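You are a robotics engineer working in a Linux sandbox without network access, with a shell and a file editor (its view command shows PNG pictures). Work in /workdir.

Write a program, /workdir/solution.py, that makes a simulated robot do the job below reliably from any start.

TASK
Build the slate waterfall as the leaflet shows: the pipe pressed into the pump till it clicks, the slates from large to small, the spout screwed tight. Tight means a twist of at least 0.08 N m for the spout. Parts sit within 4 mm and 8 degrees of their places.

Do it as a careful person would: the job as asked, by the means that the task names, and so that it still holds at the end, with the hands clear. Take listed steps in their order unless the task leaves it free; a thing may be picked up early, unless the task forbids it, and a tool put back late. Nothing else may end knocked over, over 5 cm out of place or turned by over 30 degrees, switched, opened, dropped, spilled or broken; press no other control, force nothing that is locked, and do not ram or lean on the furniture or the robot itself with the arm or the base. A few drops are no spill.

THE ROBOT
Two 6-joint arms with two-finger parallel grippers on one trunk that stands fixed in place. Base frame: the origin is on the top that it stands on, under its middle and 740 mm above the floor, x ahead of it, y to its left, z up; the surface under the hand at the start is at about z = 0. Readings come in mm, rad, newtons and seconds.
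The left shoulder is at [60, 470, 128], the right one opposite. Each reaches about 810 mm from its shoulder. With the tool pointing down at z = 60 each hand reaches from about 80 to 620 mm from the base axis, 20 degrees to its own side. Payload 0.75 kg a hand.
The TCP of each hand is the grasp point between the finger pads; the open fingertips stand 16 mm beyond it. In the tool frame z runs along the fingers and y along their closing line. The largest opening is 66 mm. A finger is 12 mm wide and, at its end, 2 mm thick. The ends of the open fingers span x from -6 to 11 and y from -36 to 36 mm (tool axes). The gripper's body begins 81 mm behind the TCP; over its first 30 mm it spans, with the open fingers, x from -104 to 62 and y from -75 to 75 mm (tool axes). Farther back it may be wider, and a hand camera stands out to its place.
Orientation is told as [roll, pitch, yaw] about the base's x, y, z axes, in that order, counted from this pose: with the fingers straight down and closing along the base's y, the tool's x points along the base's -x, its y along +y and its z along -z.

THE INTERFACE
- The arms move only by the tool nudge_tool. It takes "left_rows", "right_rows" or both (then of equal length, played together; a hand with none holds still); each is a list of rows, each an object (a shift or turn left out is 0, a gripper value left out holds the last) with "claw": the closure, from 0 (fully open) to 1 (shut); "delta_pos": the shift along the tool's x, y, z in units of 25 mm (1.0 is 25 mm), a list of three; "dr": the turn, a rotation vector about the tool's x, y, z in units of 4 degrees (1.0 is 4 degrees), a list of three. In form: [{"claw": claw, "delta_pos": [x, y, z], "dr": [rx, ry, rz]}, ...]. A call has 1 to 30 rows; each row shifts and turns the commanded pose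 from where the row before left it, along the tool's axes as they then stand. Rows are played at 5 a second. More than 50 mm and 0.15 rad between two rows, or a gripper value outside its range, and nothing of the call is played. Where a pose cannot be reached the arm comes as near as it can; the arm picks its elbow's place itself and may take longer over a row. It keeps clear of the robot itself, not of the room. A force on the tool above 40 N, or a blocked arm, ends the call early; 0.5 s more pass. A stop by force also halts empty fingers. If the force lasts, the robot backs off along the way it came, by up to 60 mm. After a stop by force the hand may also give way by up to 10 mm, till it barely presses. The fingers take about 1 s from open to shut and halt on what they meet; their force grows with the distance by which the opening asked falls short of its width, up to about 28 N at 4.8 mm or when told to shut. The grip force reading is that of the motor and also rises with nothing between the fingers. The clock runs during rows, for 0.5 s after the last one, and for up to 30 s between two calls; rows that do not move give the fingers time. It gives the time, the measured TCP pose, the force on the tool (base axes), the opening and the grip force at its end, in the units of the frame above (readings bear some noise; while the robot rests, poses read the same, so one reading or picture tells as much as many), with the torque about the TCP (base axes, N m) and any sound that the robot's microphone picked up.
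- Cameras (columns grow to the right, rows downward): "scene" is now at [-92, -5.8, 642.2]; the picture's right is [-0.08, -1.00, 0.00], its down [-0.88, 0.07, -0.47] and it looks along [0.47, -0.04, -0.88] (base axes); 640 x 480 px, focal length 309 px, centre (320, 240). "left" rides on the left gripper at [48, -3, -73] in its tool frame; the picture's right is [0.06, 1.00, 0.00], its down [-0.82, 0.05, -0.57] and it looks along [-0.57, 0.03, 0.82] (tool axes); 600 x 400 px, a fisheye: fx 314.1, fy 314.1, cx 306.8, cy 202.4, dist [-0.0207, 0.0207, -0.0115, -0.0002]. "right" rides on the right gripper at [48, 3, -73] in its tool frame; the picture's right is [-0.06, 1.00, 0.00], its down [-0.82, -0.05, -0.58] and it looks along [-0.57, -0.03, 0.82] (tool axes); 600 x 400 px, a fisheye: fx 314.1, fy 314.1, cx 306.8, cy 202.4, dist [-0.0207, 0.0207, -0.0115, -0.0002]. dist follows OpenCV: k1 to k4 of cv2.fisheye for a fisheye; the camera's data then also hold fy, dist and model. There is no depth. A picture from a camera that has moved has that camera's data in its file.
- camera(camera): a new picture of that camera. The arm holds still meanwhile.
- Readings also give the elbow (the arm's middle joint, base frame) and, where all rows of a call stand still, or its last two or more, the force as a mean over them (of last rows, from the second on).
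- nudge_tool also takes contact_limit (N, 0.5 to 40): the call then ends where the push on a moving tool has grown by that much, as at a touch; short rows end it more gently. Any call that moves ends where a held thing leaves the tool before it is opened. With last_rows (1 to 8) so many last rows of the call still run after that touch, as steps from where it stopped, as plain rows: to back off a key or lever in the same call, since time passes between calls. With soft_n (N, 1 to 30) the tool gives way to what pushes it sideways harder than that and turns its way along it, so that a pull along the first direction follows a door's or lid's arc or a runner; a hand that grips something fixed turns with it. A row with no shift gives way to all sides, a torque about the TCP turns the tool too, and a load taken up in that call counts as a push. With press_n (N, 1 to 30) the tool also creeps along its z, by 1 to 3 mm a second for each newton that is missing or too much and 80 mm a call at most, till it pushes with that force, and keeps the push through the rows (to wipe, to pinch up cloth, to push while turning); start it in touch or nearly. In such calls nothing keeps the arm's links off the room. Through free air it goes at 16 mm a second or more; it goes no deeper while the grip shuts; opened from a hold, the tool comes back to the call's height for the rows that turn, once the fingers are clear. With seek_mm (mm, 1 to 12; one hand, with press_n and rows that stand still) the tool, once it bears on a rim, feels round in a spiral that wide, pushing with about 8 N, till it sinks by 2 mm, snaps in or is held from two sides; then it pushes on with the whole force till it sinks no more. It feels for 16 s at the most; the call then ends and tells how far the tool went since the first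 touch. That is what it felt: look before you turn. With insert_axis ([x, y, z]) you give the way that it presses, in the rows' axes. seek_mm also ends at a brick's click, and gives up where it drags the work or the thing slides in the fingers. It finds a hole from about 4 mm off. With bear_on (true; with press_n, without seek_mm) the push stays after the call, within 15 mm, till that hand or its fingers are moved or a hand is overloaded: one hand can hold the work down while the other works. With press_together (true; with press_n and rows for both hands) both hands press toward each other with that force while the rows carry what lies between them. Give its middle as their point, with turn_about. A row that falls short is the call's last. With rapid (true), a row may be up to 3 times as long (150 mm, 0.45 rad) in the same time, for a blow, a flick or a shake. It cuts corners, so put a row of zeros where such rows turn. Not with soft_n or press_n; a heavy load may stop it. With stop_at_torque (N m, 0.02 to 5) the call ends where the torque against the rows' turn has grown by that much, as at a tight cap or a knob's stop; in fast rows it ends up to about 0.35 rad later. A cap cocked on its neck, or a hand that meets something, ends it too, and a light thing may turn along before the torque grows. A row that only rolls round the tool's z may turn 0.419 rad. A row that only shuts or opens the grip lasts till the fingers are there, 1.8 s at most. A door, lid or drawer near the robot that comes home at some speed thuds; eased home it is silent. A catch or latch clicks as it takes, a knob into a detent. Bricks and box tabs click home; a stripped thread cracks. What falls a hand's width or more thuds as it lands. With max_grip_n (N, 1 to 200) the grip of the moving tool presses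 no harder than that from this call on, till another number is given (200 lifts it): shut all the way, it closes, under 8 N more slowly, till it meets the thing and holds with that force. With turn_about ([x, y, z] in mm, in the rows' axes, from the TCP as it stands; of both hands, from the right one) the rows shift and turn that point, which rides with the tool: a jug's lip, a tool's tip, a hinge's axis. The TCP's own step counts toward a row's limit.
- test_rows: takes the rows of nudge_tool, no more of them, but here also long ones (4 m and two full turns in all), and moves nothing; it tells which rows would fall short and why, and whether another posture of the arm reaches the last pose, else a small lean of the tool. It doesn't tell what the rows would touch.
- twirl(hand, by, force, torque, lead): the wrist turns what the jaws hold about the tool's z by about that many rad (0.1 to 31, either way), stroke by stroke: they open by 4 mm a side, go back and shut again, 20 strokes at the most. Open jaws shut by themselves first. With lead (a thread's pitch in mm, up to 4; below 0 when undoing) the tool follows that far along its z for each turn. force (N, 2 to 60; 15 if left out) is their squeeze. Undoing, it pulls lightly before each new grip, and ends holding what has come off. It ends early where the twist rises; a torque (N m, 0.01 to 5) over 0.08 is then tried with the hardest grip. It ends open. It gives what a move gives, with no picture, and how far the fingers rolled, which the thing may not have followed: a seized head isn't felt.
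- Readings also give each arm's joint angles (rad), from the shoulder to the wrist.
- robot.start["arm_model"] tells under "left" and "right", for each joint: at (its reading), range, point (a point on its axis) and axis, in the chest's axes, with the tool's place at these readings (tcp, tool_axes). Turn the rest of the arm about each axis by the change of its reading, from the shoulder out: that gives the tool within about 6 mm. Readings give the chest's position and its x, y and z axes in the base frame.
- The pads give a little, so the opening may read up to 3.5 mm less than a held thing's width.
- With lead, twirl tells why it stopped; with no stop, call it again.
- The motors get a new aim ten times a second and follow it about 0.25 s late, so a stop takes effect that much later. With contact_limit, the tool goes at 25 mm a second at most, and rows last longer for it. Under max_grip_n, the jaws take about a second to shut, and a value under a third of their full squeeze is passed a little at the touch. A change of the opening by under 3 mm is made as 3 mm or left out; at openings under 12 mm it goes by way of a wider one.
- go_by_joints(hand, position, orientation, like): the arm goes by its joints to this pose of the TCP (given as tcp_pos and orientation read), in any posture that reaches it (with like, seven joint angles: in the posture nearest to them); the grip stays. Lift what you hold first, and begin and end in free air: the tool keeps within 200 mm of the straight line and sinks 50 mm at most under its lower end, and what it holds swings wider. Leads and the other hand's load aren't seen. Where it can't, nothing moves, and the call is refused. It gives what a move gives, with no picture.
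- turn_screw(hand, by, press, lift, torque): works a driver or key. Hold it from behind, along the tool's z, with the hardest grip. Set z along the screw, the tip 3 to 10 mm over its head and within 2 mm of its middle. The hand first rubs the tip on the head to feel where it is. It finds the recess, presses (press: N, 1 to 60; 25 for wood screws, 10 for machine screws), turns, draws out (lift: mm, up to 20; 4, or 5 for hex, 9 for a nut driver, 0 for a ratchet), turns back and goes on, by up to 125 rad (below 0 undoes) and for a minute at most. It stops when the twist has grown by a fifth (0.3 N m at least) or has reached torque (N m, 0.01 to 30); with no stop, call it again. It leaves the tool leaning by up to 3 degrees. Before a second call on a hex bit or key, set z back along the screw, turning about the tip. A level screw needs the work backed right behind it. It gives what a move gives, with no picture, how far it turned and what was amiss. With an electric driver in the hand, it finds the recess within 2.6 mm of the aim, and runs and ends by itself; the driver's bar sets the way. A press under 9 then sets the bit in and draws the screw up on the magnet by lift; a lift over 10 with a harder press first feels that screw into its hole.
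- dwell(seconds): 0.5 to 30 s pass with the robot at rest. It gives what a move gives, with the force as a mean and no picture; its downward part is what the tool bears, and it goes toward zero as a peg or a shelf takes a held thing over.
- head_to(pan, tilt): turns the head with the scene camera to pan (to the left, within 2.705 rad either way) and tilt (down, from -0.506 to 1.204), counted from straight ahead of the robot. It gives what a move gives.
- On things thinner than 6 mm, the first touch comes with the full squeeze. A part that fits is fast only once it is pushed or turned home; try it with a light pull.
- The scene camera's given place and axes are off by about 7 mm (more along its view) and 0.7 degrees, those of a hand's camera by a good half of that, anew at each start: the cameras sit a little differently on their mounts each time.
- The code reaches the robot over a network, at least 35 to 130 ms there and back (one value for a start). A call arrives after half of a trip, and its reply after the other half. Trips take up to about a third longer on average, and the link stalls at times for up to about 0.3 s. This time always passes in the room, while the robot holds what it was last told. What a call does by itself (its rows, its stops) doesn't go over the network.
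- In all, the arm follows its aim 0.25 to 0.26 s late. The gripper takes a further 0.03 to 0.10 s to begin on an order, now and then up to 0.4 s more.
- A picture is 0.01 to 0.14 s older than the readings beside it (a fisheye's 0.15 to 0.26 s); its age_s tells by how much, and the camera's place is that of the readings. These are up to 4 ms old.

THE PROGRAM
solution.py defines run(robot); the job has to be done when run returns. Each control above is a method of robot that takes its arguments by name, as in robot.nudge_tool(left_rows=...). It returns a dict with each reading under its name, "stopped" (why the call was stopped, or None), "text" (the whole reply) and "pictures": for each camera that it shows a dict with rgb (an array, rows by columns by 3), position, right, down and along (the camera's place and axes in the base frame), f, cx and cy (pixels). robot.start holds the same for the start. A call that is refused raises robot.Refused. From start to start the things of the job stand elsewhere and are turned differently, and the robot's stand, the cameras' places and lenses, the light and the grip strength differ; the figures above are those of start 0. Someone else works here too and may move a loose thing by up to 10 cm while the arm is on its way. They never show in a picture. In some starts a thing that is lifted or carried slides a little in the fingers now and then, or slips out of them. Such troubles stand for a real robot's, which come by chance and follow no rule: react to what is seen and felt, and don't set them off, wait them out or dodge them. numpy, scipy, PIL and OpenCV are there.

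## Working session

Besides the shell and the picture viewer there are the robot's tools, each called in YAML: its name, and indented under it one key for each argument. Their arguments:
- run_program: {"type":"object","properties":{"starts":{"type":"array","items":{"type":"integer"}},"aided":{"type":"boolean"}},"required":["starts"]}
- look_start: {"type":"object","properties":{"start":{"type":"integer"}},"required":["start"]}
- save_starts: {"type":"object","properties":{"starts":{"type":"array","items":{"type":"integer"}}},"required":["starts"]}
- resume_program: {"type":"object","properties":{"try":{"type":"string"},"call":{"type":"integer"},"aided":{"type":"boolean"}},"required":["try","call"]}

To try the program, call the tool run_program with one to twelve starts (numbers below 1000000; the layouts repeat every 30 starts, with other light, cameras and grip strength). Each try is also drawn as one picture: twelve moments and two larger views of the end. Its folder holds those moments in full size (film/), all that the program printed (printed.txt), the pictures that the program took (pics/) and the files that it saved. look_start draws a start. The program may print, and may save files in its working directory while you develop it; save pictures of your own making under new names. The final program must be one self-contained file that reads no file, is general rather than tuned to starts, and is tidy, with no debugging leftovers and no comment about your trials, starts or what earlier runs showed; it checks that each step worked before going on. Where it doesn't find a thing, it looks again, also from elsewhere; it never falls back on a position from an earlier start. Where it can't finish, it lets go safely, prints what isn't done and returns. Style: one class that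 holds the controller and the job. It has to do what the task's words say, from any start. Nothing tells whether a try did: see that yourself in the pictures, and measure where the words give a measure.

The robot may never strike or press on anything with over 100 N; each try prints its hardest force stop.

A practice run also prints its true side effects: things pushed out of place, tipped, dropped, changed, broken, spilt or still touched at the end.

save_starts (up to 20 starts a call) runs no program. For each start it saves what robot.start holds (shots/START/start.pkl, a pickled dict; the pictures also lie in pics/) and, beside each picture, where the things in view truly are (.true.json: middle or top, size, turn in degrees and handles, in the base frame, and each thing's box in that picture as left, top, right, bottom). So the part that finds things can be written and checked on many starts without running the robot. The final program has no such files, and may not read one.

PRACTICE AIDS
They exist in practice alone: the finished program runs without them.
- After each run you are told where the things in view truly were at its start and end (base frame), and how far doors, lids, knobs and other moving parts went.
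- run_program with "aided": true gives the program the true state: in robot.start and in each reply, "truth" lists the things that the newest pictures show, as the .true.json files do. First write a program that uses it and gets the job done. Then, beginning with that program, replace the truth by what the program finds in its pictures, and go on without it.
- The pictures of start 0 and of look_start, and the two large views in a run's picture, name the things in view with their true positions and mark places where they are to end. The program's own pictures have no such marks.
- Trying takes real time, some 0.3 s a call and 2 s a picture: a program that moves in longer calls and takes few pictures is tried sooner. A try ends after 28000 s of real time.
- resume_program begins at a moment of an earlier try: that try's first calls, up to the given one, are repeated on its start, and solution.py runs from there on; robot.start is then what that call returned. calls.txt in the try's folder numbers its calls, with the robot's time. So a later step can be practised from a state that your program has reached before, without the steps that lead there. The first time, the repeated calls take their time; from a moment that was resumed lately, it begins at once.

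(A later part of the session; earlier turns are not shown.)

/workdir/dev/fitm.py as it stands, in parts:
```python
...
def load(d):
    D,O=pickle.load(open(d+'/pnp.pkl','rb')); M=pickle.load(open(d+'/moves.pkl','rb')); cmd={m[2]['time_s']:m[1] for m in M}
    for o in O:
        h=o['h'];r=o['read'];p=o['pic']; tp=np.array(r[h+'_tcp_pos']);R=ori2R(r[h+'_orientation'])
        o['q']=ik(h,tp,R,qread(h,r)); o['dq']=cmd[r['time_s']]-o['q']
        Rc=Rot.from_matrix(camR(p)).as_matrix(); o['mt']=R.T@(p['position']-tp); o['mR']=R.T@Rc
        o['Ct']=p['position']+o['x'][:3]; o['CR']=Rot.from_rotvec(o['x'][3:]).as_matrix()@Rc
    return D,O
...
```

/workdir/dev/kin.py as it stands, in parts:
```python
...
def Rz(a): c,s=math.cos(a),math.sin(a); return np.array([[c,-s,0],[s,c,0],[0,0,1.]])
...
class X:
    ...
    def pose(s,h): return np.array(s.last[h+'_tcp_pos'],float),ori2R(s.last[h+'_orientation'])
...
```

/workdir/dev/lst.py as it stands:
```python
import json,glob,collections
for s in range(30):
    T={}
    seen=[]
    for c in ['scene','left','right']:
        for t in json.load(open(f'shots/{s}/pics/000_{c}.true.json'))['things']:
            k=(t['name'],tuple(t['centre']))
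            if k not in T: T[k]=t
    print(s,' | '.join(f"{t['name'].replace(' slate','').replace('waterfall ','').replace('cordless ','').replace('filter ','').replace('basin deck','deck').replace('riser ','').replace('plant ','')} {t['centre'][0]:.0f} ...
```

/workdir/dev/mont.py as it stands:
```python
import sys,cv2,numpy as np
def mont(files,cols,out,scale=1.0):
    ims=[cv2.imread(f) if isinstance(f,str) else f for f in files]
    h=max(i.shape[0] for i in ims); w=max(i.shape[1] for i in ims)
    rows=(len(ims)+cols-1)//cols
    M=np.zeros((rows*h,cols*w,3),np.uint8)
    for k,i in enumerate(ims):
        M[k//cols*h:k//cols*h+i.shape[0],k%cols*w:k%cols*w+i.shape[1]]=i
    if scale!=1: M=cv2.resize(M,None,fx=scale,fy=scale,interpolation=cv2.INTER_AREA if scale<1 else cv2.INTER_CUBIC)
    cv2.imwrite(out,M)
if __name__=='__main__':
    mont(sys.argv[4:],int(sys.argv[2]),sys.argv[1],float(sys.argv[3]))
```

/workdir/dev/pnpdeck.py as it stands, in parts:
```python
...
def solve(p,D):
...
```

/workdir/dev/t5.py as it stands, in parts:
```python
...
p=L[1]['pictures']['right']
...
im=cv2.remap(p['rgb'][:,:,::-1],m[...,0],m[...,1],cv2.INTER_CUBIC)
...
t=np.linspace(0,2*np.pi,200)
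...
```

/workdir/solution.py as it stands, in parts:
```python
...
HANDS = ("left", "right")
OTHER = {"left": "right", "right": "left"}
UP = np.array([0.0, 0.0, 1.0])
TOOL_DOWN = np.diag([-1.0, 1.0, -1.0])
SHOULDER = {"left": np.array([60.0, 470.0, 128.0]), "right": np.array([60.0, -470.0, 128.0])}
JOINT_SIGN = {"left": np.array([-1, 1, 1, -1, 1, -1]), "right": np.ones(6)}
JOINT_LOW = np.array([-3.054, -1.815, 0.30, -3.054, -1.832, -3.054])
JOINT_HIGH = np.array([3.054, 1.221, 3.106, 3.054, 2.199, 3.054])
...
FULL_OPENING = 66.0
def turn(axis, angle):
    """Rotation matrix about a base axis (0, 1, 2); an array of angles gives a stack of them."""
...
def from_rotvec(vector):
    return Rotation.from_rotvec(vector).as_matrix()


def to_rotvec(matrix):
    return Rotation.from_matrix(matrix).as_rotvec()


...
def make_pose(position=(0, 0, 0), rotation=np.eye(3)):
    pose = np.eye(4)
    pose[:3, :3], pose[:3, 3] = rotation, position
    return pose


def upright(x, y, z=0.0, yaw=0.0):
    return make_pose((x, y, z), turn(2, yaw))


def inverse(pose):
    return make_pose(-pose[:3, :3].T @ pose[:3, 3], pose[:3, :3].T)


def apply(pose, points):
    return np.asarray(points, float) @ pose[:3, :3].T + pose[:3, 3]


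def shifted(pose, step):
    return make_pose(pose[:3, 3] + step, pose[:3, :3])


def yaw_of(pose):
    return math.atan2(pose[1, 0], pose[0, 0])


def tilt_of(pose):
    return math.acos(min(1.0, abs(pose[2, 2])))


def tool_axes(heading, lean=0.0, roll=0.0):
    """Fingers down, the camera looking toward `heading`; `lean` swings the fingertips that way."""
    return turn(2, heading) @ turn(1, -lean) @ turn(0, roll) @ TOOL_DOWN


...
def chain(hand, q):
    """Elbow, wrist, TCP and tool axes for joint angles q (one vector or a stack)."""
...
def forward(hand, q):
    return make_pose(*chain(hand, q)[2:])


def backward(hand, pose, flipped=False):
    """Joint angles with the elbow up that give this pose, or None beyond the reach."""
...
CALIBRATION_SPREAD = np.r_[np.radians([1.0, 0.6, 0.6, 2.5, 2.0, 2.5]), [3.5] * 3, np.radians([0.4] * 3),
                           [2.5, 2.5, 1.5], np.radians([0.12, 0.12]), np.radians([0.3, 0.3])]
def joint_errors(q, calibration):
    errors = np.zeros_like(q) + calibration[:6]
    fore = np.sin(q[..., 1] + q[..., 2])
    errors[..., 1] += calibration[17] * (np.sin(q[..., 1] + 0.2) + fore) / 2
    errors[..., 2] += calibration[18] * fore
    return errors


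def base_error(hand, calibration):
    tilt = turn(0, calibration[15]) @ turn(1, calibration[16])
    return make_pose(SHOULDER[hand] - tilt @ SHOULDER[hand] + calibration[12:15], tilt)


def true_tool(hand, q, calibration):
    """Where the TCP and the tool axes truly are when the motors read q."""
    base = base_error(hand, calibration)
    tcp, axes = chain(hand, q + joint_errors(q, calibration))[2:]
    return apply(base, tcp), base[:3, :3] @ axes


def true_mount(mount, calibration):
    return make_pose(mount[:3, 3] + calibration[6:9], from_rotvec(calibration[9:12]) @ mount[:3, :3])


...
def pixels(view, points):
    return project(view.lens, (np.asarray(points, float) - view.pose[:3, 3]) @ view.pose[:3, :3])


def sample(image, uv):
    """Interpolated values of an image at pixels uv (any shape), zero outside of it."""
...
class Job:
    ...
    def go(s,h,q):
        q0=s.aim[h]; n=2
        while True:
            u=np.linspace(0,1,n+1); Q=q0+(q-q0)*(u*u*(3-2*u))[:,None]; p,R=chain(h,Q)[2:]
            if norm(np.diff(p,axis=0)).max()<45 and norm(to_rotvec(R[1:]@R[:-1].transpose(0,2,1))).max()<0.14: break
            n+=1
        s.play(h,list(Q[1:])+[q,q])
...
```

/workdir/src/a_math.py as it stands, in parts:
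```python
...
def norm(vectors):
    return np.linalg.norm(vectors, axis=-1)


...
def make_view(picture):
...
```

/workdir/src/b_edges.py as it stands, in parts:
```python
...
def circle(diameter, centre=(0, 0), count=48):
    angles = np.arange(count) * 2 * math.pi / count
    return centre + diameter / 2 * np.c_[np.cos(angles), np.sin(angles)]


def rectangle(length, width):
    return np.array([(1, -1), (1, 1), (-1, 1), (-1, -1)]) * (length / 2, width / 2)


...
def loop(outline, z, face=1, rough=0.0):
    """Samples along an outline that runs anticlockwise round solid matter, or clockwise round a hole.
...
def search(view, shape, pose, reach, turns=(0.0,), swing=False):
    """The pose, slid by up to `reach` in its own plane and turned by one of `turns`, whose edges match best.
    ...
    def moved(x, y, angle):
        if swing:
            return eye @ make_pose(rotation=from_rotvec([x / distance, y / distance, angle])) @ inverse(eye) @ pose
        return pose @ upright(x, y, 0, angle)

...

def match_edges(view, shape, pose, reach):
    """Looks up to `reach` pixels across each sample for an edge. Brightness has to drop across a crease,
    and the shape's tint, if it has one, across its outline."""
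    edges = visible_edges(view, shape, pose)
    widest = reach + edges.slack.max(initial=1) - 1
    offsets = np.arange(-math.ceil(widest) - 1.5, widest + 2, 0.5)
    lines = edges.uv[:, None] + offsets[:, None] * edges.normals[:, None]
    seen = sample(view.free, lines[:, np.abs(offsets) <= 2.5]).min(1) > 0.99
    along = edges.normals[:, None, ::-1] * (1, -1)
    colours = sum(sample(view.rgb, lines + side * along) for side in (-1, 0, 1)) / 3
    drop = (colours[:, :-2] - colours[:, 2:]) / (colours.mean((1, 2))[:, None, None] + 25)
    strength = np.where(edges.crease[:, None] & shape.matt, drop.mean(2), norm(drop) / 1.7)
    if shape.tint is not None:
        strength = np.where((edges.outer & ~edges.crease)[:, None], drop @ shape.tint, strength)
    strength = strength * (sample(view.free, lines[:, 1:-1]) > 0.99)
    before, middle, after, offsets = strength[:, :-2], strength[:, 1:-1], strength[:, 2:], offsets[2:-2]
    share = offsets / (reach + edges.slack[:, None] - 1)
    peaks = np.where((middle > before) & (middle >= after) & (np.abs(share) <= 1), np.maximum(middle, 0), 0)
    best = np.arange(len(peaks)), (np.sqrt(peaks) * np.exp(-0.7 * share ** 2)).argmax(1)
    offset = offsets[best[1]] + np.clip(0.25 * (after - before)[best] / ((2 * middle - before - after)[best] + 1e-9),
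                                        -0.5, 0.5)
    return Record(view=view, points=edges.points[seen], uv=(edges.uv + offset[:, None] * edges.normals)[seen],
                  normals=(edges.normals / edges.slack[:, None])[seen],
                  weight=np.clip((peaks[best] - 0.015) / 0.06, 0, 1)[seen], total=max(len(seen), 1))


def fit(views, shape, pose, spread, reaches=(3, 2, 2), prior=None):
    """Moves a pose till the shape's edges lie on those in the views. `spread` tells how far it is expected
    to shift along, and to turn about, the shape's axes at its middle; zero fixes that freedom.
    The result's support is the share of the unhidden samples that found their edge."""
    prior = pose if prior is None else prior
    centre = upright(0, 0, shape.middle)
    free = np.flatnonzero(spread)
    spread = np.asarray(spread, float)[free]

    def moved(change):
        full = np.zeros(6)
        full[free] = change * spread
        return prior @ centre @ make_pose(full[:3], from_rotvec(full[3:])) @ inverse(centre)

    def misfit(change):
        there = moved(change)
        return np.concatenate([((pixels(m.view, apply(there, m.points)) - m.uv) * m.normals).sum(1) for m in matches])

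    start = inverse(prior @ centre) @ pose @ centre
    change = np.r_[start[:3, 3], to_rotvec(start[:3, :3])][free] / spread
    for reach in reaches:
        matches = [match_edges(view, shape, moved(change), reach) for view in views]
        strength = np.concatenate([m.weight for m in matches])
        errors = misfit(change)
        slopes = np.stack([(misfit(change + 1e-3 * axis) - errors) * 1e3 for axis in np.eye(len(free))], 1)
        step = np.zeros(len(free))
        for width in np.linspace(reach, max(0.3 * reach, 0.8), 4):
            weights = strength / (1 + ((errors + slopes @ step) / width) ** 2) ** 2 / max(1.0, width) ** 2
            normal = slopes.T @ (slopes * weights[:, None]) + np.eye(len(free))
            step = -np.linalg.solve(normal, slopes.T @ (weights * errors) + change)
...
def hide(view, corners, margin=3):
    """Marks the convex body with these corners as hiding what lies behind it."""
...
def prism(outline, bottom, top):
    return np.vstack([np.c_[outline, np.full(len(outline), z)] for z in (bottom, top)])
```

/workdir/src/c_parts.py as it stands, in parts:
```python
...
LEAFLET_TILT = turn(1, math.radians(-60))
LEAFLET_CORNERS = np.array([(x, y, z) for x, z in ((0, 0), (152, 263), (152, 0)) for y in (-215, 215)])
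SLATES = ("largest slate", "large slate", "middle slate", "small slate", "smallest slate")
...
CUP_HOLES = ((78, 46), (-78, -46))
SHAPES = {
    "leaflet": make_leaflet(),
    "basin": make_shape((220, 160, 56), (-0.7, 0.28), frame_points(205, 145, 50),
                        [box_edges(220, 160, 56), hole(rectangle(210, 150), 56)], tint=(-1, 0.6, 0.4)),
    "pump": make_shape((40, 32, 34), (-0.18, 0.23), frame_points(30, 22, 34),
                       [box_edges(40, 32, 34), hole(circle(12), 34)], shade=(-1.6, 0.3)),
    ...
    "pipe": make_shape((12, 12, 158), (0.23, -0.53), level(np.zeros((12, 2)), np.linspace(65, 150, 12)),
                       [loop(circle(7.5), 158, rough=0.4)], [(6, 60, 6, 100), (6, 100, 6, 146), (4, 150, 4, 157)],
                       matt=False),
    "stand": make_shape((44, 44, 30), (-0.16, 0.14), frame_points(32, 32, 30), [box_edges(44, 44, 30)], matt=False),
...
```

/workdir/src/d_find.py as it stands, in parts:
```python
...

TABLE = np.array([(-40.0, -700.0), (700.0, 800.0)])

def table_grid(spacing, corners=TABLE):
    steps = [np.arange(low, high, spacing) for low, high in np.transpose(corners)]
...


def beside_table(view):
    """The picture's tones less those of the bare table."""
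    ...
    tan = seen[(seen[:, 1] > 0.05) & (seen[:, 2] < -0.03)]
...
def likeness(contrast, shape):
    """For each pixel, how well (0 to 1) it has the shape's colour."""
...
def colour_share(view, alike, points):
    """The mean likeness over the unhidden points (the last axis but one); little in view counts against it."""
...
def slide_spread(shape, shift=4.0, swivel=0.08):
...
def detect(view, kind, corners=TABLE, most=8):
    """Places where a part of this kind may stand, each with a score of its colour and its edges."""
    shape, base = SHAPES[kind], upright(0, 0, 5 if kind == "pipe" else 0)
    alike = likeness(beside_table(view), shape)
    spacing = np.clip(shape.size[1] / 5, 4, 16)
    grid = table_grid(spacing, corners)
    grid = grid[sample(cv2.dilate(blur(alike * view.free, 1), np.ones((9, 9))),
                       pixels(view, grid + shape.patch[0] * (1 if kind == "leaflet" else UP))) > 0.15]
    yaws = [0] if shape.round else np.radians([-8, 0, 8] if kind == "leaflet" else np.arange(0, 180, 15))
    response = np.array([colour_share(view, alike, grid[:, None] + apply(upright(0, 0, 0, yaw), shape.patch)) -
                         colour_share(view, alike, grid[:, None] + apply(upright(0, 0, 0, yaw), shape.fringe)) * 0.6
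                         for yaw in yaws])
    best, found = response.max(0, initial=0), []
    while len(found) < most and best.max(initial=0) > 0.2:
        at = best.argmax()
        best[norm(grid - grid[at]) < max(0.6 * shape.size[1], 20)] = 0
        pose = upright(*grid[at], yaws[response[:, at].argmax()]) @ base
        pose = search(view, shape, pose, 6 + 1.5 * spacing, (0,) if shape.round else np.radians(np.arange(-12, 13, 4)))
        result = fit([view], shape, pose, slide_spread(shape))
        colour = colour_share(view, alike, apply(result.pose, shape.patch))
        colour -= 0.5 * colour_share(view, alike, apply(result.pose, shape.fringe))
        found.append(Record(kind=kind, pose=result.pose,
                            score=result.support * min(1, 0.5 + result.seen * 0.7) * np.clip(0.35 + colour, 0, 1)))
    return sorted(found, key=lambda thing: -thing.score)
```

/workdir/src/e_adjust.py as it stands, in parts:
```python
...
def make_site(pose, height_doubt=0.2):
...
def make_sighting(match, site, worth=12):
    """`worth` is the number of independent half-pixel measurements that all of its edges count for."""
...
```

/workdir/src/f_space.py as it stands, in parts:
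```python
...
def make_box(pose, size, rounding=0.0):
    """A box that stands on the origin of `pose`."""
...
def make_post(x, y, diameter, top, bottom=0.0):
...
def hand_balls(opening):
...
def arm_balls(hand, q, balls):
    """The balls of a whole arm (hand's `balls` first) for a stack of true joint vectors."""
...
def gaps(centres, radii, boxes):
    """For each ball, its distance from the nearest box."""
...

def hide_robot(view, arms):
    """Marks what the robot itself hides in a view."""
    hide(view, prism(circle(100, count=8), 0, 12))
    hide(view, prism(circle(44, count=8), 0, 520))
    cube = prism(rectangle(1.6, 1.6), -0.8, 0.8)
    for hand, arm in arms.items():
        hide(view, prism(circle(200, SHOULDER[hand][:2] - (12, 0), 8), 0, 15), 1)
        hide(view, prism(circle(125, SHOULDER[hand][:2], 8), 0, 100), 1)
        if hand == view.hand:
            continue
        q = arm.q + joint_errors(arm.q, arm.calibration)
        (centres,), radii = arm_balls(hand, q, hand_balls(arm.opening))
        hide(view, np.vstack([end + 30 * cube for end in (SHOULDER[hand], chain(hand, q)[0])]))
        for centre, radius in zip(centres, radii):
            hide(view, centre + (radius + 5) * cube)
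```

View /workdir/view/a.png

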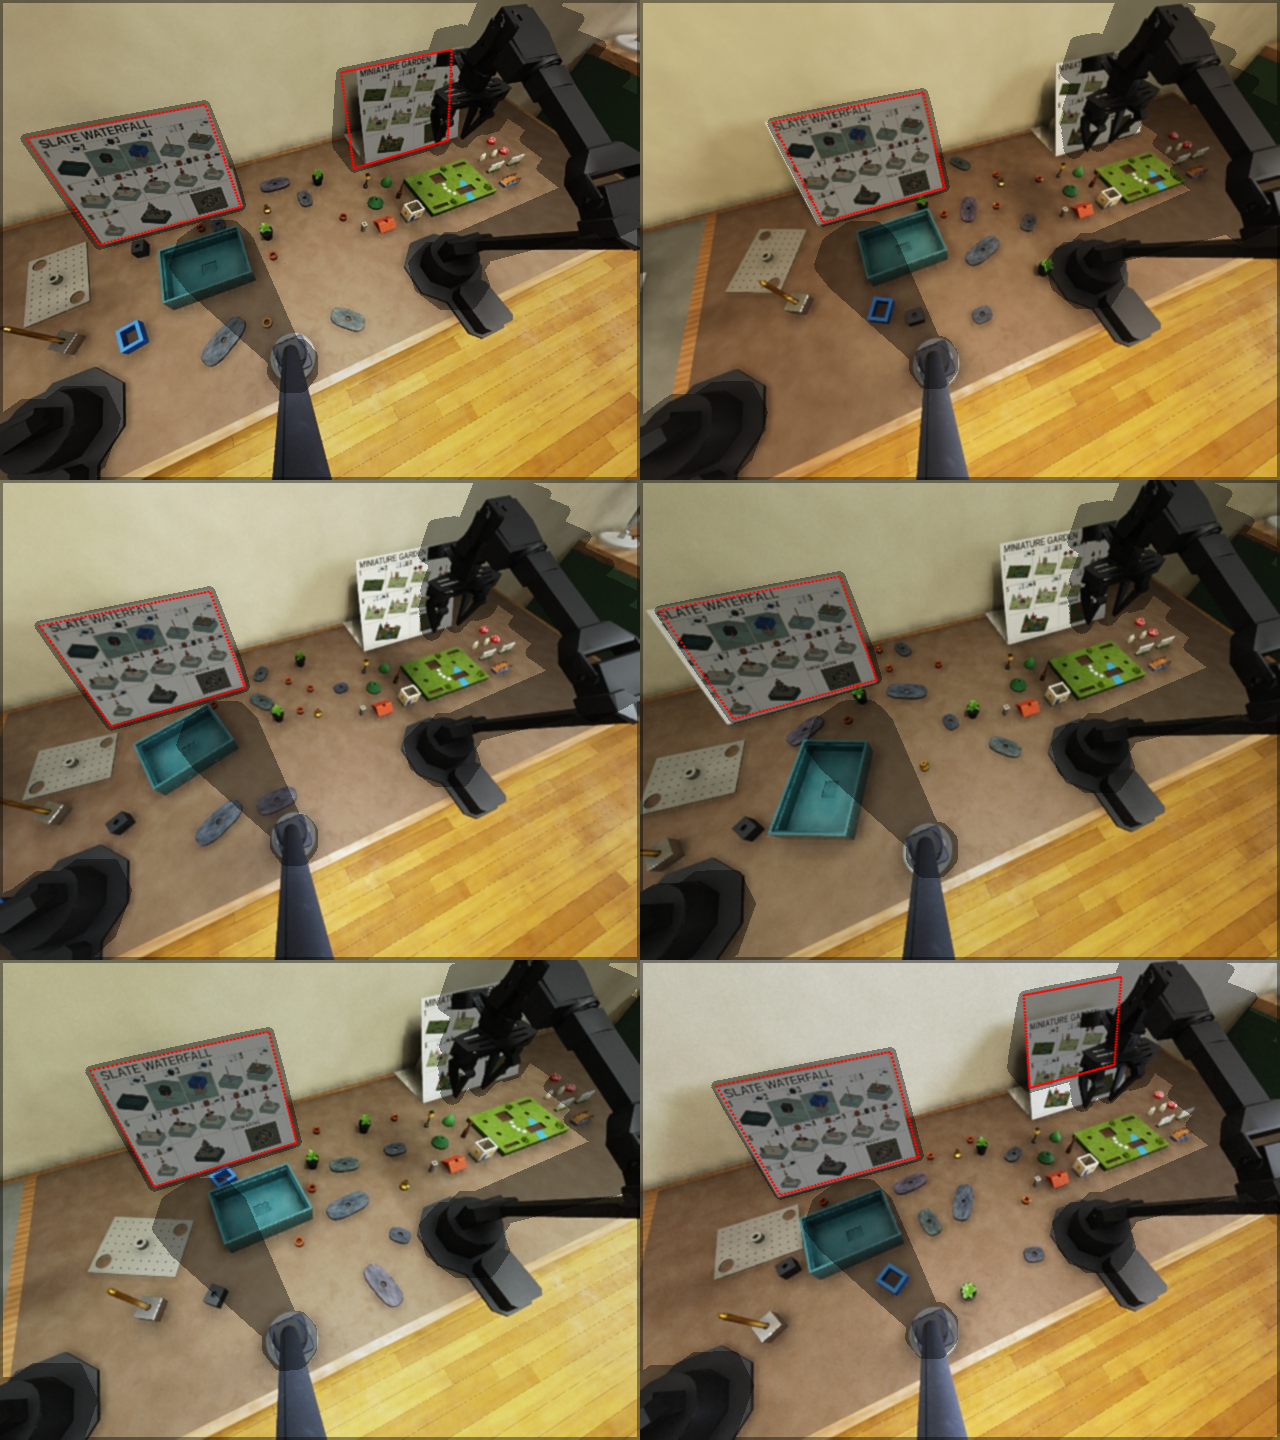

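```bash
cd /workdir && python3 - <<'E'
import sys; sys.path.insert(0,'dev')
from lib import *
L=pickle.load(open('runs/011_start31/log.pkl','rb')); v=make_view(L[1]['pictures']['scene'])
def ground(u,w,z=0):
    d=v.pose[:3,:3]@np.array([(u-v.lens.cx)/v.lens.fx,(w-v.lens.cy)/v.lens.fy,1]); return v.pose[:3,3]+d*(z-v.pose[2,3])/d[2]
print('far',ground(400,156),ground(170,147),'left',ground(100,225),ground(60,290),'near',ground(200,383),ground(420,395))
L=pickle.load(open('runs/007_start0/log.pkl','rb')); print(open('dev/t5.py').read())
E
cat runs/014_start0/calls.txt | head -8 | cut -c1-200; python3 dev/lst.py | sed -n '1p;8p'; python3 - <<'E'
import json,numpy as np
P=[]
for s in range(30):
    for c in ['scene','left','right']:
        P+=[(t['centre'][0],t['centre'][1],t['name']) for t in json.load(open(f'/workdir/shots/{s}/pics/000_{c}.true.json'))['things']]
for n in sorted({p[2] for p in P}):
    a=np.array([p[:2] for p in P if p[2]==n]); print(n,a.min(0),a.max(0))
E
```

```text
far [ 727.44 -263.76    0.  ] [736.13 639.76   0.  ] left [350.2  719.51   0.  ] [134.16 715.38   0.  ] near [-62.43 272.48   0.  ] [ -61.01 -213.15    0.  ]
import sys; sys.path.insert(0,'dev')
from kin import *
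L=pickle.load(open('runs/007_start0/log.pkl','rb'))
p=L[1]['pictures']['right']
uv=np.array([(172,160),(357,132),(380,263),(191,296)],float); uv=np.c_[599-uv[:,0],399-uv[:,1]]
r=rays(p,uv); r=r[:,:2]/r[:,2:]
H=cv2.getPerspectiveTransform(np.float32([(-110,80),(110,80),(110,-80),(-110,-80)]),np.float32(r))
S=5;u,v=np.meshgrid(np.arange(-120,120,1/S),np.arange(-90,90,1/S))
X=np.c_[u.ravel(),-v.ravel(),np.ones(u.size)]@H.T
m=projc(p,X).reshape(*u.shape,2).astype(np.float32)
im=cv2.remap(p['rgb'][:,:,::-1],m[...,0],m[...,1],cv2.INTER_CUBIC)
im2=im.copy()
t=np.linspace(0,2*np.pi,200)
for (a,b),an,c in zip(((62,28),(53,26),(44,24),(35,22),(26,20)),(0,55,115,30,90),((0,0,255),(0,255,0),(255,0,0),(0,255,255),(255,0,255))):
    P=np.c_[a*np.sign(np.cos(t))*abs(np.cos(t))**.8,b*np.sign(np.sin(t))*abs(np.sin(t))**.8]@Rz(math.radians(an))[:2,:2].T
    cv2.polylines(im2,[np.int32(np.c_[(P[:,0]+120)*S,(90-P[:,1])*S])],True,c,1)
cv2.imwrite('view/a.png',np.hstack([im[100:800,200:1000],im2[100:800,200:1000]]))

1 4.0 s nudge_tool
2 7.3 s nudge_tool
3 8.6 s head_to
4 8.6 s camera
5 10.0 s head_to
6 10.0 s camera
7 11.4 s head_to
8 11.4 s camera
0 basin 178,9,2 | pump 396,75,-100 | jacket 35,168,-119 | deck 334,295,-90 | largest 189,-203,-84 | spacer 347,-129,-92 | large 414,-182,-84 | spacer 355,-453,47 | middle 386,-47,47 | spacer 357,-303,-123 | small 31,-131,-117 | spacer 438,-363,-86 | smallest 276,-313,160 | cup 161,-342,-166 | cup 349,-509,-8 | pipe 158,322,-101
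7 basin 217,177,157 | pump 190,352,34 | jacket 115,629,165 | deck 385,487,-97 | largest 445,-78,65 | spacer 557,-51,-167 | large 415,220,120 | spacer 515,-206,134 | middle 163,-271,-135 | spacer 404,106,-127 | small 629,-117,20 | spacer 653,-40,140 | smallest 292,-163,9 | cup 292,-231,88 | cup 461,54,174 | pipe 204,520,-69
basin deck [334. 211.] [452. 532.]
cordless pump [  67. -163.] [480. 671.]
filter jacket [35. -1.] [472. 720.]
large slate [  27. -511.] [599. 318.]
largest slate [  35. -315.] [445. 219.]
middle slate [  23. -378.] [617. 292.]
plant cup [  48. -509.] [568.  54.]
riser pipe [156. 248.] [289. 593.]
small slate [  31. -485.] [629. -45.]
smallest slate [  65. -460.] [572.  88.]
spacer [  46. -537.] [653. 193.]
waterfall basin [178. -47.] [385. 252.]
```

```bash
cd /workdir && sed -i 's/(0,55,115,30,90)/(0,60,120,22,90)/' dev/t5.py && python3 dev/t5.py
```

```text
(no output)
```

View /workdir/view/a.png

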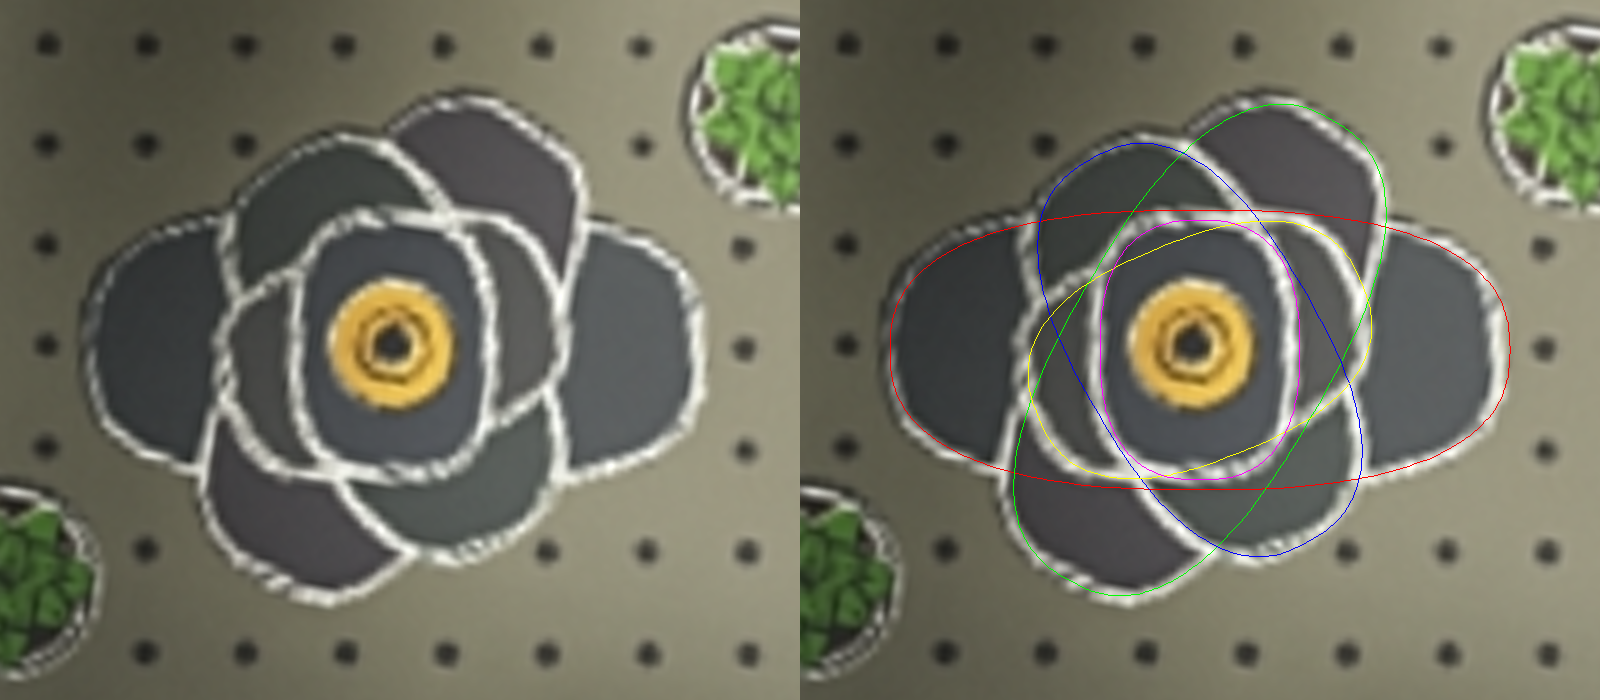

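```bash
cd /workdir && cat > dev/t5b.py <<'E'
exec(open('dev/t5.py').read().split('im2=im.copy()')[0])
from scipy.optimize import minimize
W=cv2.GaussianBlur(im.min(2).astype(np.float32),(0,0),2)
from scipy.ndimage import map_coordinates
t=np.linspace(0,2*np.pi,400); sizes=((62,28),(53,26),(44,24),(35,22),(26,20)); A=[0,60,120,25,90]
def out(k,an,n,d=0): a,b=sizes[k]; return np.c_[(a+d)*np.sign(np.cos(t))*abs(np.cos(t))**(2/n),(b+d)*np.sign(np.sin(t))*abs(np.sin(t))**(2/n)]@Rz(math.radians(an))[:2,:2].T
def inside(P,k): q=P@Rz(math.radians(A[k]))[:2,:2]; return (abs(q[:,0]/(sizes[k][0]+2))**3+abs(q[:,1]/(sizes[k][1]+2))**3)<1
for k in range(5):
  for n in (2.6,3):
    # radial distance of the white line, then least squares turn
    an=A[k]
    for it in range(4):
        P=out(k,an,n); vis=~np.any([inside(P,j) for j in range(k+1,5)]+[np.zeros(len(P),bool)],0)
        T=np.gradient(P,axis=0); N=np.c_[T[:,1],-T[:,0]]/np.linalg.norm(T,axis=1)[:,None]; o=np.arange(-3.5,3.6,.1)
        Q=P[:,None]+o[:,None]*N[:,None]; val=map_coordinates(W,[(90-Q[...,1])*S,(Q[...,0]+120-1.3)*S],order=1); d=o[val.argmax(1)]
        w=vis*np.linalg.norm(T,axis=1)**.5*(abs(d)<3.3)
        J=np.c_[(np.c_[-P[:,1],P[:,0]]*N).sum(1),N,np.ones(len(P))]
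        x=np.linalg.lstsq(J*w[:,None],d*w,rcond=None)[0]; an+=math.degrees(x[0])
    print(k,n,round(an,1),np.round(x[1:],1),round(float(np.sqrt((((J@x-d)*w)**2).sum()/(w**2).sum())),2))
E
python3 dev/t5b.py
```

```text
0 2.6 -0.4 [ 0.2  0.3 -0. ] 0.85
0 3 -0.5 [ 0.2  0.4 -1. ] 0.72
1 2.6 60.4 [-0.1  0.3 -0.1] 0.78
1 3 60.4 [-0.1  0.3 -0.9] 0.54
2 2.6 119.7 [0.2 0.2 0.2] 0.6
2 3 119.8 [ 0.2  0.2 -0.5] 0.52
3 2.6 19.0 [-0.1  0.8 -0. ] 0.69
3 3 19.0 [-0.1  0.8 -0.6] 0.54
4 2.6 91.2 [-0.3  0.8 -0.1] 0.59
4 3 91.2 [-0.3  0.9 -0.4] 0.57
```

```bash
cd /workdir && python3 - <<'E'
p='src/b_edges.py'; s=open(p).read()
s=s.replace('''def match_edges(view, shape, pose, reach):
    """Looks up to `reach` pixels across each sample for an edge. Brightness has to drop across a crease,
    and the shape's tint, if it has one, across its outline."""''','''def match_edges(view, shape, pose, reach, screens):
    """Looks up to `reach` pixels across each sample for an edge. Brightness has to drop across a crease,
    and the shape's tint, if it has one, across its outline. `screens` are boxes that may hide samples."""''')
s=s.replace('''.min(1) > 0.99
    along =''','''.min(1) > 0.99
    seen &= ~screened(view.pose[:3, 3], apply(pose, edges.points), screens)
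    along =''')
s=s.replace("def fit(views, shape, pose, spread, reaches=(3, 2, 2), prior=None):","def fit(views, shape, pose, spread, reaches=(3, 2, 2), screens=(), prior=None):")
s=s.replace("moved(change), reach) for view","moved(change), reach, screens) for view")
open(p,'w').write(s)

p='src/c_parts.py'; s=open(p).read()
s=s.replace('''                       [loop(circle(7.5), 158, rough=0.4)], [(6, 60, 6, 100), (6, 100, 6, 146), (4, 150, 4, 157)],
                       matt=False),''','''                       [loop(circle(7.5), 158, rough=0.4), loop(circle(12), 0, -1)],
                       [(6, z, 6, z + 29) for z in range(1, 140, 29)] + [(4, 149, 4, 157)], middle=150, matt=False),''')
s=s.replace("(0, 0), (152, 263), (152, 0))","(8, 15), (152, 263), (152, 0))")
s+='''KIT = {"basin": 1, "pump": 1, "jacket": 1, "pipe": 1, "deck": 1, "cup": 2, "spacer": 4, "spout": 1,
       **{name: 1 for name in SLATES}}


def make_step(kind, z, entry, guide, xy=(0, 0), yaw=0):
    """A part's place in the basin's frame, the height at which it meets its guide, and that guide."""
    return Record(kind=kind, place=upright(*xy, z, math.radians(yaw)), entry=entry, guide=guide)


PIPE_FOOT = 24
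PIPE_TOP = PIPE_FOOT + 158
STEPS = [make_step("pump", 8, 12, "basin"), make_step("jacket", 12, 42, "pump"), make_step("pipe", PIPE_FOOT, 42, "pump"),
         make_step("deck", 45, PIPE_TOP, "pipe"), *(make_step("cup", 21, 51, "deck", xy) for xy in CUP_HOLES),
         *(step for rank, yaw in enumerate((0, 60, 120, 20, 90)) for step in (
             make_step(SLATES[rank], 66 + 24 * rank, PIPE_TOP, "pipe", yaw=yaw),
             make_step("spacer" if rank < 4 else "spout", 76 + 24 * rank, PIPE_TOP, "pipe")))]


def make_hold(tip, depth, widths, squeeze=200, leans=(24, 30, 18, 10, 0, -12, -24)):
    """How a part is gripped: the fingertips' height above its foot, how far up the pads its axis crosses
    them, its width for each heading of the hand (degrees from its length), the force, and the hand's leans."""
    return Record(tip=tip, depth=depth, widths=widths, squeeze=squeeze, leans=leans)


HOLDS = {"pump": make_hold(14, 9, {0: 32, 90: 40}), "jacket": make_hold(7, 9, {0: 50}, squeeze=9),
         "pipe": make_hold(118, 12, {0: 12}), "deck": make_hold(7.5, 6, {heading: 28 for heading in range(0, 180, 15)}),
         "cup": make_hold(31, 3.5, {0: 38}, squeeze=12), "spacer": make_hold(2.5, 6, {0: 24}),
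         "spout": make_hold(3, 4.5, {0: 25}),
         **{name: make_hold(1.5, 4.5, {0: SHAPES[name].size[1]}) for name in SLATES}}


def make_grip(kind, heading, lean):
    """One way to hold a part; its pose is the tool's in the part's frame."""
    hold, slant = HOLDS[kind], math.radians(lean)
    axes = tool_axes(math.radians(heading), slant)
    height = hold.tip + hold.depth * math.cos(slant) + max(5.5 * math.sin(slant), -3.5 * math.sin(slant))
    return Record(pose=make_pose(height * UP - axes @ (2.5, 0, 16 - hold.depth), axes), lean=lean,
                  width=hold.widths[heading], opening=min(hold.widths[heading] + 16, FULL_OPENING))


def stances(kind, pose):
    """The poses in which a part looks the same."""
    count = 24 if SHAPES[kind].round else 2
    return [pose @ upright(0, 0, 0, 2 * math.pi * k / count) for k in range(count)]
'''
open(p,'w').write(s)

p='src/d_find.py'; s=open(p).read()
s=s.replace("[(-40.0, -700.0), (700.0, 800.0)]","[(-20.0, -660.0), (700.0, 780.0)]")
a=s.index("        result = fit([view], shape, pose, slide_spread(shape))")
s=s[:a]+'''        result = fit([view], shape, pose, slide_spread(shape))
        found.append(Record(kind=kind, pose=result.pose, score=rate(view, kind, result, alike)))
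    return sorted(found, key=lambda thing: -thing.score)


def rate(view, kind, result, alike):
    """How well (0 to 1) a fitted part agrees with the picture in edges and colour."""
    shape = SHAPES[kind]
    colour = colour_share(view, alike, apply(result.pose, shape.patch))
    colour -= 0.5 * colour_share(view, alike, apply(result.pose, shape.fringe))
    return result.support * min(1, 0.5 + result.seen * 0.7) * np.clip(0.35 + colour, 0, 1)


def stand_support(view, pipe_pose):
    """How well the pipe's stand shows under a pipe."""
    shape = SHAPES["stand"]
    pose = search(view, shape, upright(*pipe_pose[:2, 3]), 8, np.radians(np.arange(0, 90, 10)))
    return fit([view], shape, pose, slide_spread(shape)).support


def gather(views, kind, corners=TABLE):
    """Candidates from several views, each scored by all of the views that show its place."""
    found = [(view, hint) for view in views for hint in detect(view, kind, corners)]
    for view, hint in found if kind == "pipe" else ():
        hint.score *= 0.4 + 0.6 * stand_support(view, hint.pose)
    hints = []
    for _, hint in sorted(found, key=lambda pair: -pair[1].score):
        if all(apart(hint, other) > 20 for other in hints):
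            scores = [max([other.score for source, other in found if source is view and apart(hint, other) <= 20],
                          default=0.2) for view in views if sample(view.free, pixels(view, hint.pose[:3, 3])) > 0.99]
            hints.append(Record(kind=kind, pose=hint.pose, score=(hint.score + np.mean(scores or [0.2])) / 2))
    return hints


def apart(thing, other):
    return norm(thing.pose[:2, 3] - other.pose[:2, 3])


def overlap(thing, other):
    """Whether the middle of one thing lies within, or right at, the other."""
    return any((np.abs(apply(inverse(a.pose), b.pose[:3, 3])[:2]) < np.array(SHAPES[a.kind].size[:2]) / 2 + 5).all()
               for a, b in ((thing, other), (other, thing)))


def clutter(view):
    """For each pixel, how unlike (0 to 1) the bare table it is, in the light or in a shadow."""
    contrast = beside_table(view)
    tinted = np.hypot(contrast[..., 1], contrast[..., 2]) / 0.1 - 1
    return np.clip(np.maximum(tinted, np.abs(contrast[..., 0] + 0.2) / 0.2 - 2.5), 0, 1) * view.free
'''
open(p,'w').write(s)

p='src/f_space.py'; s=open(p).read()
a=s.index("def hide_robot")
s=s[:a]+'''def screened(eye, points, boxes):
    """For each point, whether a box stands between it and the eye."""
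    hidden = np.zeros(len(points), bool)
    for box in boxes:
        frame, half = box[:12].reshape(3, 4), box[12:15] + 0.8 * box[15] - 0.5
        start = frame[:, :3] @ eye + frame[:, 3]
        way = (points - eye) @ frame[:, :3].T + 1e-9
        near, far = np.sort([(-half - start) / way, (half - start) / way], axis=0)
        hidden |= np.maximum(near.max(1), 0) < np.minimum(far.min(1), 1)
    return hidden


def boxes_of(thing, in_stand=False):
    kind, pose, size = thing.kind, thing.pose, SHAPES[thing.kind].size
    if kind == "basin":
        return [make_box(pose @ upright(x, y), (length, width, 56)) for side in (-1, 1)
                for x, y, length, width in ((107.5 * side, 0, 5, 160), (0, 77.5 * side, 220, 5))]
    if kind == "deck":
        return [make_box(pose, (208, 148, 6)), make_box(pose, (28, 28, 21), 7)]
    if kind == "leaflet":
        return [make_box(pose @ make_pose(rotation=turn(1, math.radians(30))) @ upright(75, 0), (150, 440, 310))]
    stand = [make_post(*pose[:2, 3], 60, 30)] if kind == "pipe" and in_stand else []
    return [make_box(pose, size, 0.45 * min(size) if kind == "pipe" else 0.25 * min(size) * SHAPES[kind].round)] + stand


def balls_of(kind, pose):
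    """Points all over a part, as balls without a radius."""
    size = np.array(SHAPES[kind].size, float)
    steps = [np.linspace(0, side, int(side // 30) + 2) for side in size]
    points = np.stack(np.meshgrid(*steps), -1).reshape(-1, 3) - size * (0.5, 0.5, 0)
    return np.c_[apply(pose, points), np.zeros(len(points))]


FINGER_CORNERS = np.array([(-1, 0, 16), (8, 0, 16), (8, 2.5, 16), (-17, 3, -35), (29, 1, -52), (31, 28, -55),
                           (-22, 7, -81), (31, 40, -75)], float)
FIXTURES = [make_post(0, 0, 110, 30), make_post(-70, 0, 160, 700), make_box(upright(820, 0), (200, 3000, 1500)),
            *(make_post(*SHOULDER[hand][:2], *size) for hand in HANDS for size in ((205, 20), (130, 150)))]


def hide_robot(view, arms):
    """Marks what the robot itself hides in a view."""
    hide(view, prism(circle(100, count=8), 0, 12))
    cube = prism(rectangle(1.6, 1.6), -0.8, 0.8)
    for hand, arm in arms.items():
        hide(view, prism(circle(190, SHOULDER[hand][:2] - (12, 0), 8), 0, 15), 1)
        hide(view, prism(circle(120, SHOULDER[hand][:2], 8), 0, 100), 1)
        if hand != view.hand:
            q = arm.q + joint_errors(arm.q, arm.calibration)
            (centres,), radii = arm_balls(hand, q, hand_balls(arm.opening))
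            hide(view, np.vstack([end + 30 * cube for end in (SHOULDER[hand], chain(hand, q)[0])]))
            for centre, radius in zip(centres, radii):
                hide(view, centre + (radius + 5) * cube)
'''
open(p,'w').write(s)
E
cat > src/g_job.py <<'E'


# ---------------------------------------------------------------- the job
# Trouble that a step can recover from is raised as a RuntimeError.

PARKED = {hand: backward(hand, make_pose((115, side * 665, 300), tool_axes(side * 1.3)))
          for hand, side in zip(HANDS, (1, -1))}
SCENE_PANS = (-0.4, 0.05, 0.5)
CLUTTER_HEIGHT = 70
TRAVEL_HEIGHT = 100
CALIBRATION_VIEWS = ((0, 60, 330), (0, 85, 300), (-60, 65, 300), (60, 65, 300), (0, 42, 280), (-115, 70, 280),
                     (115, 70, 280), (-85, 45, 260), (85, 45, 260), (30, 40, 380), (-30, 40, 380), (0, 70, 400),
                     (0, 35, 450), (-40, 50, 330), (40, 50, 330), (160, 65, 280))


class Builder:
    """Drives the two arms and builds the waterfall."""

    def __init__(self, robot):
        self.robot = robot
        self.random = np.random.default_rng(0)
        self.arms = {hand: Record(calibration=np.zeros(len(CALIBRATION_SPREAD)), sightings=[], held=None, parked=False)
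                     for hand in HANDS}
        self.note(robot.start)
        for hand, arm in self.arms.items():
            arm.aim = arm.q
            arm.mount = inverse(forward(hand, arm.q)) @ make_view(robot.start["pictures"][hand]).pose
        self.leaflets, self.hints, self.refuted, self.loose, self.built = [], [], [], [], []
        self.basin = self.sighted_by = self.overview = None

    # ------------------------------------------------------------ readings and moves

    def note(self, reply):
        for hand, arm in self.arms.items():
            axes = Rotation.from_euler("xyz", reply[f"{hand}_orientation"]).as_matrix() @ TOOL_DOWN
            coarse = np.delete(reply[f"{hand}_joint angles"], 2) * JOINT_SIGN[hand]
            fine = backward(hand, make_pose(reply[f"{hand}_tcp_pos"], axes))
            arm.q = fine if fine is not None and np.abs(fine - coarse).max() < 0.01 else coarse
            arm.opening, arm.force = reply[f"{hand}_grip_width"], np.array(reply[f"{hand}_contact_force"])
        return reply

    def tool(self, hand):
        return make_pose(*true_tool(hand, self.arms[hand].q, self.arms[hand].calibration))

    def joints_for(self, hand, pose):
        """The motor readings that truly put the tool at this pose, or None if the arm can't take it."""
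        calibration = self.arms[hand].calibration
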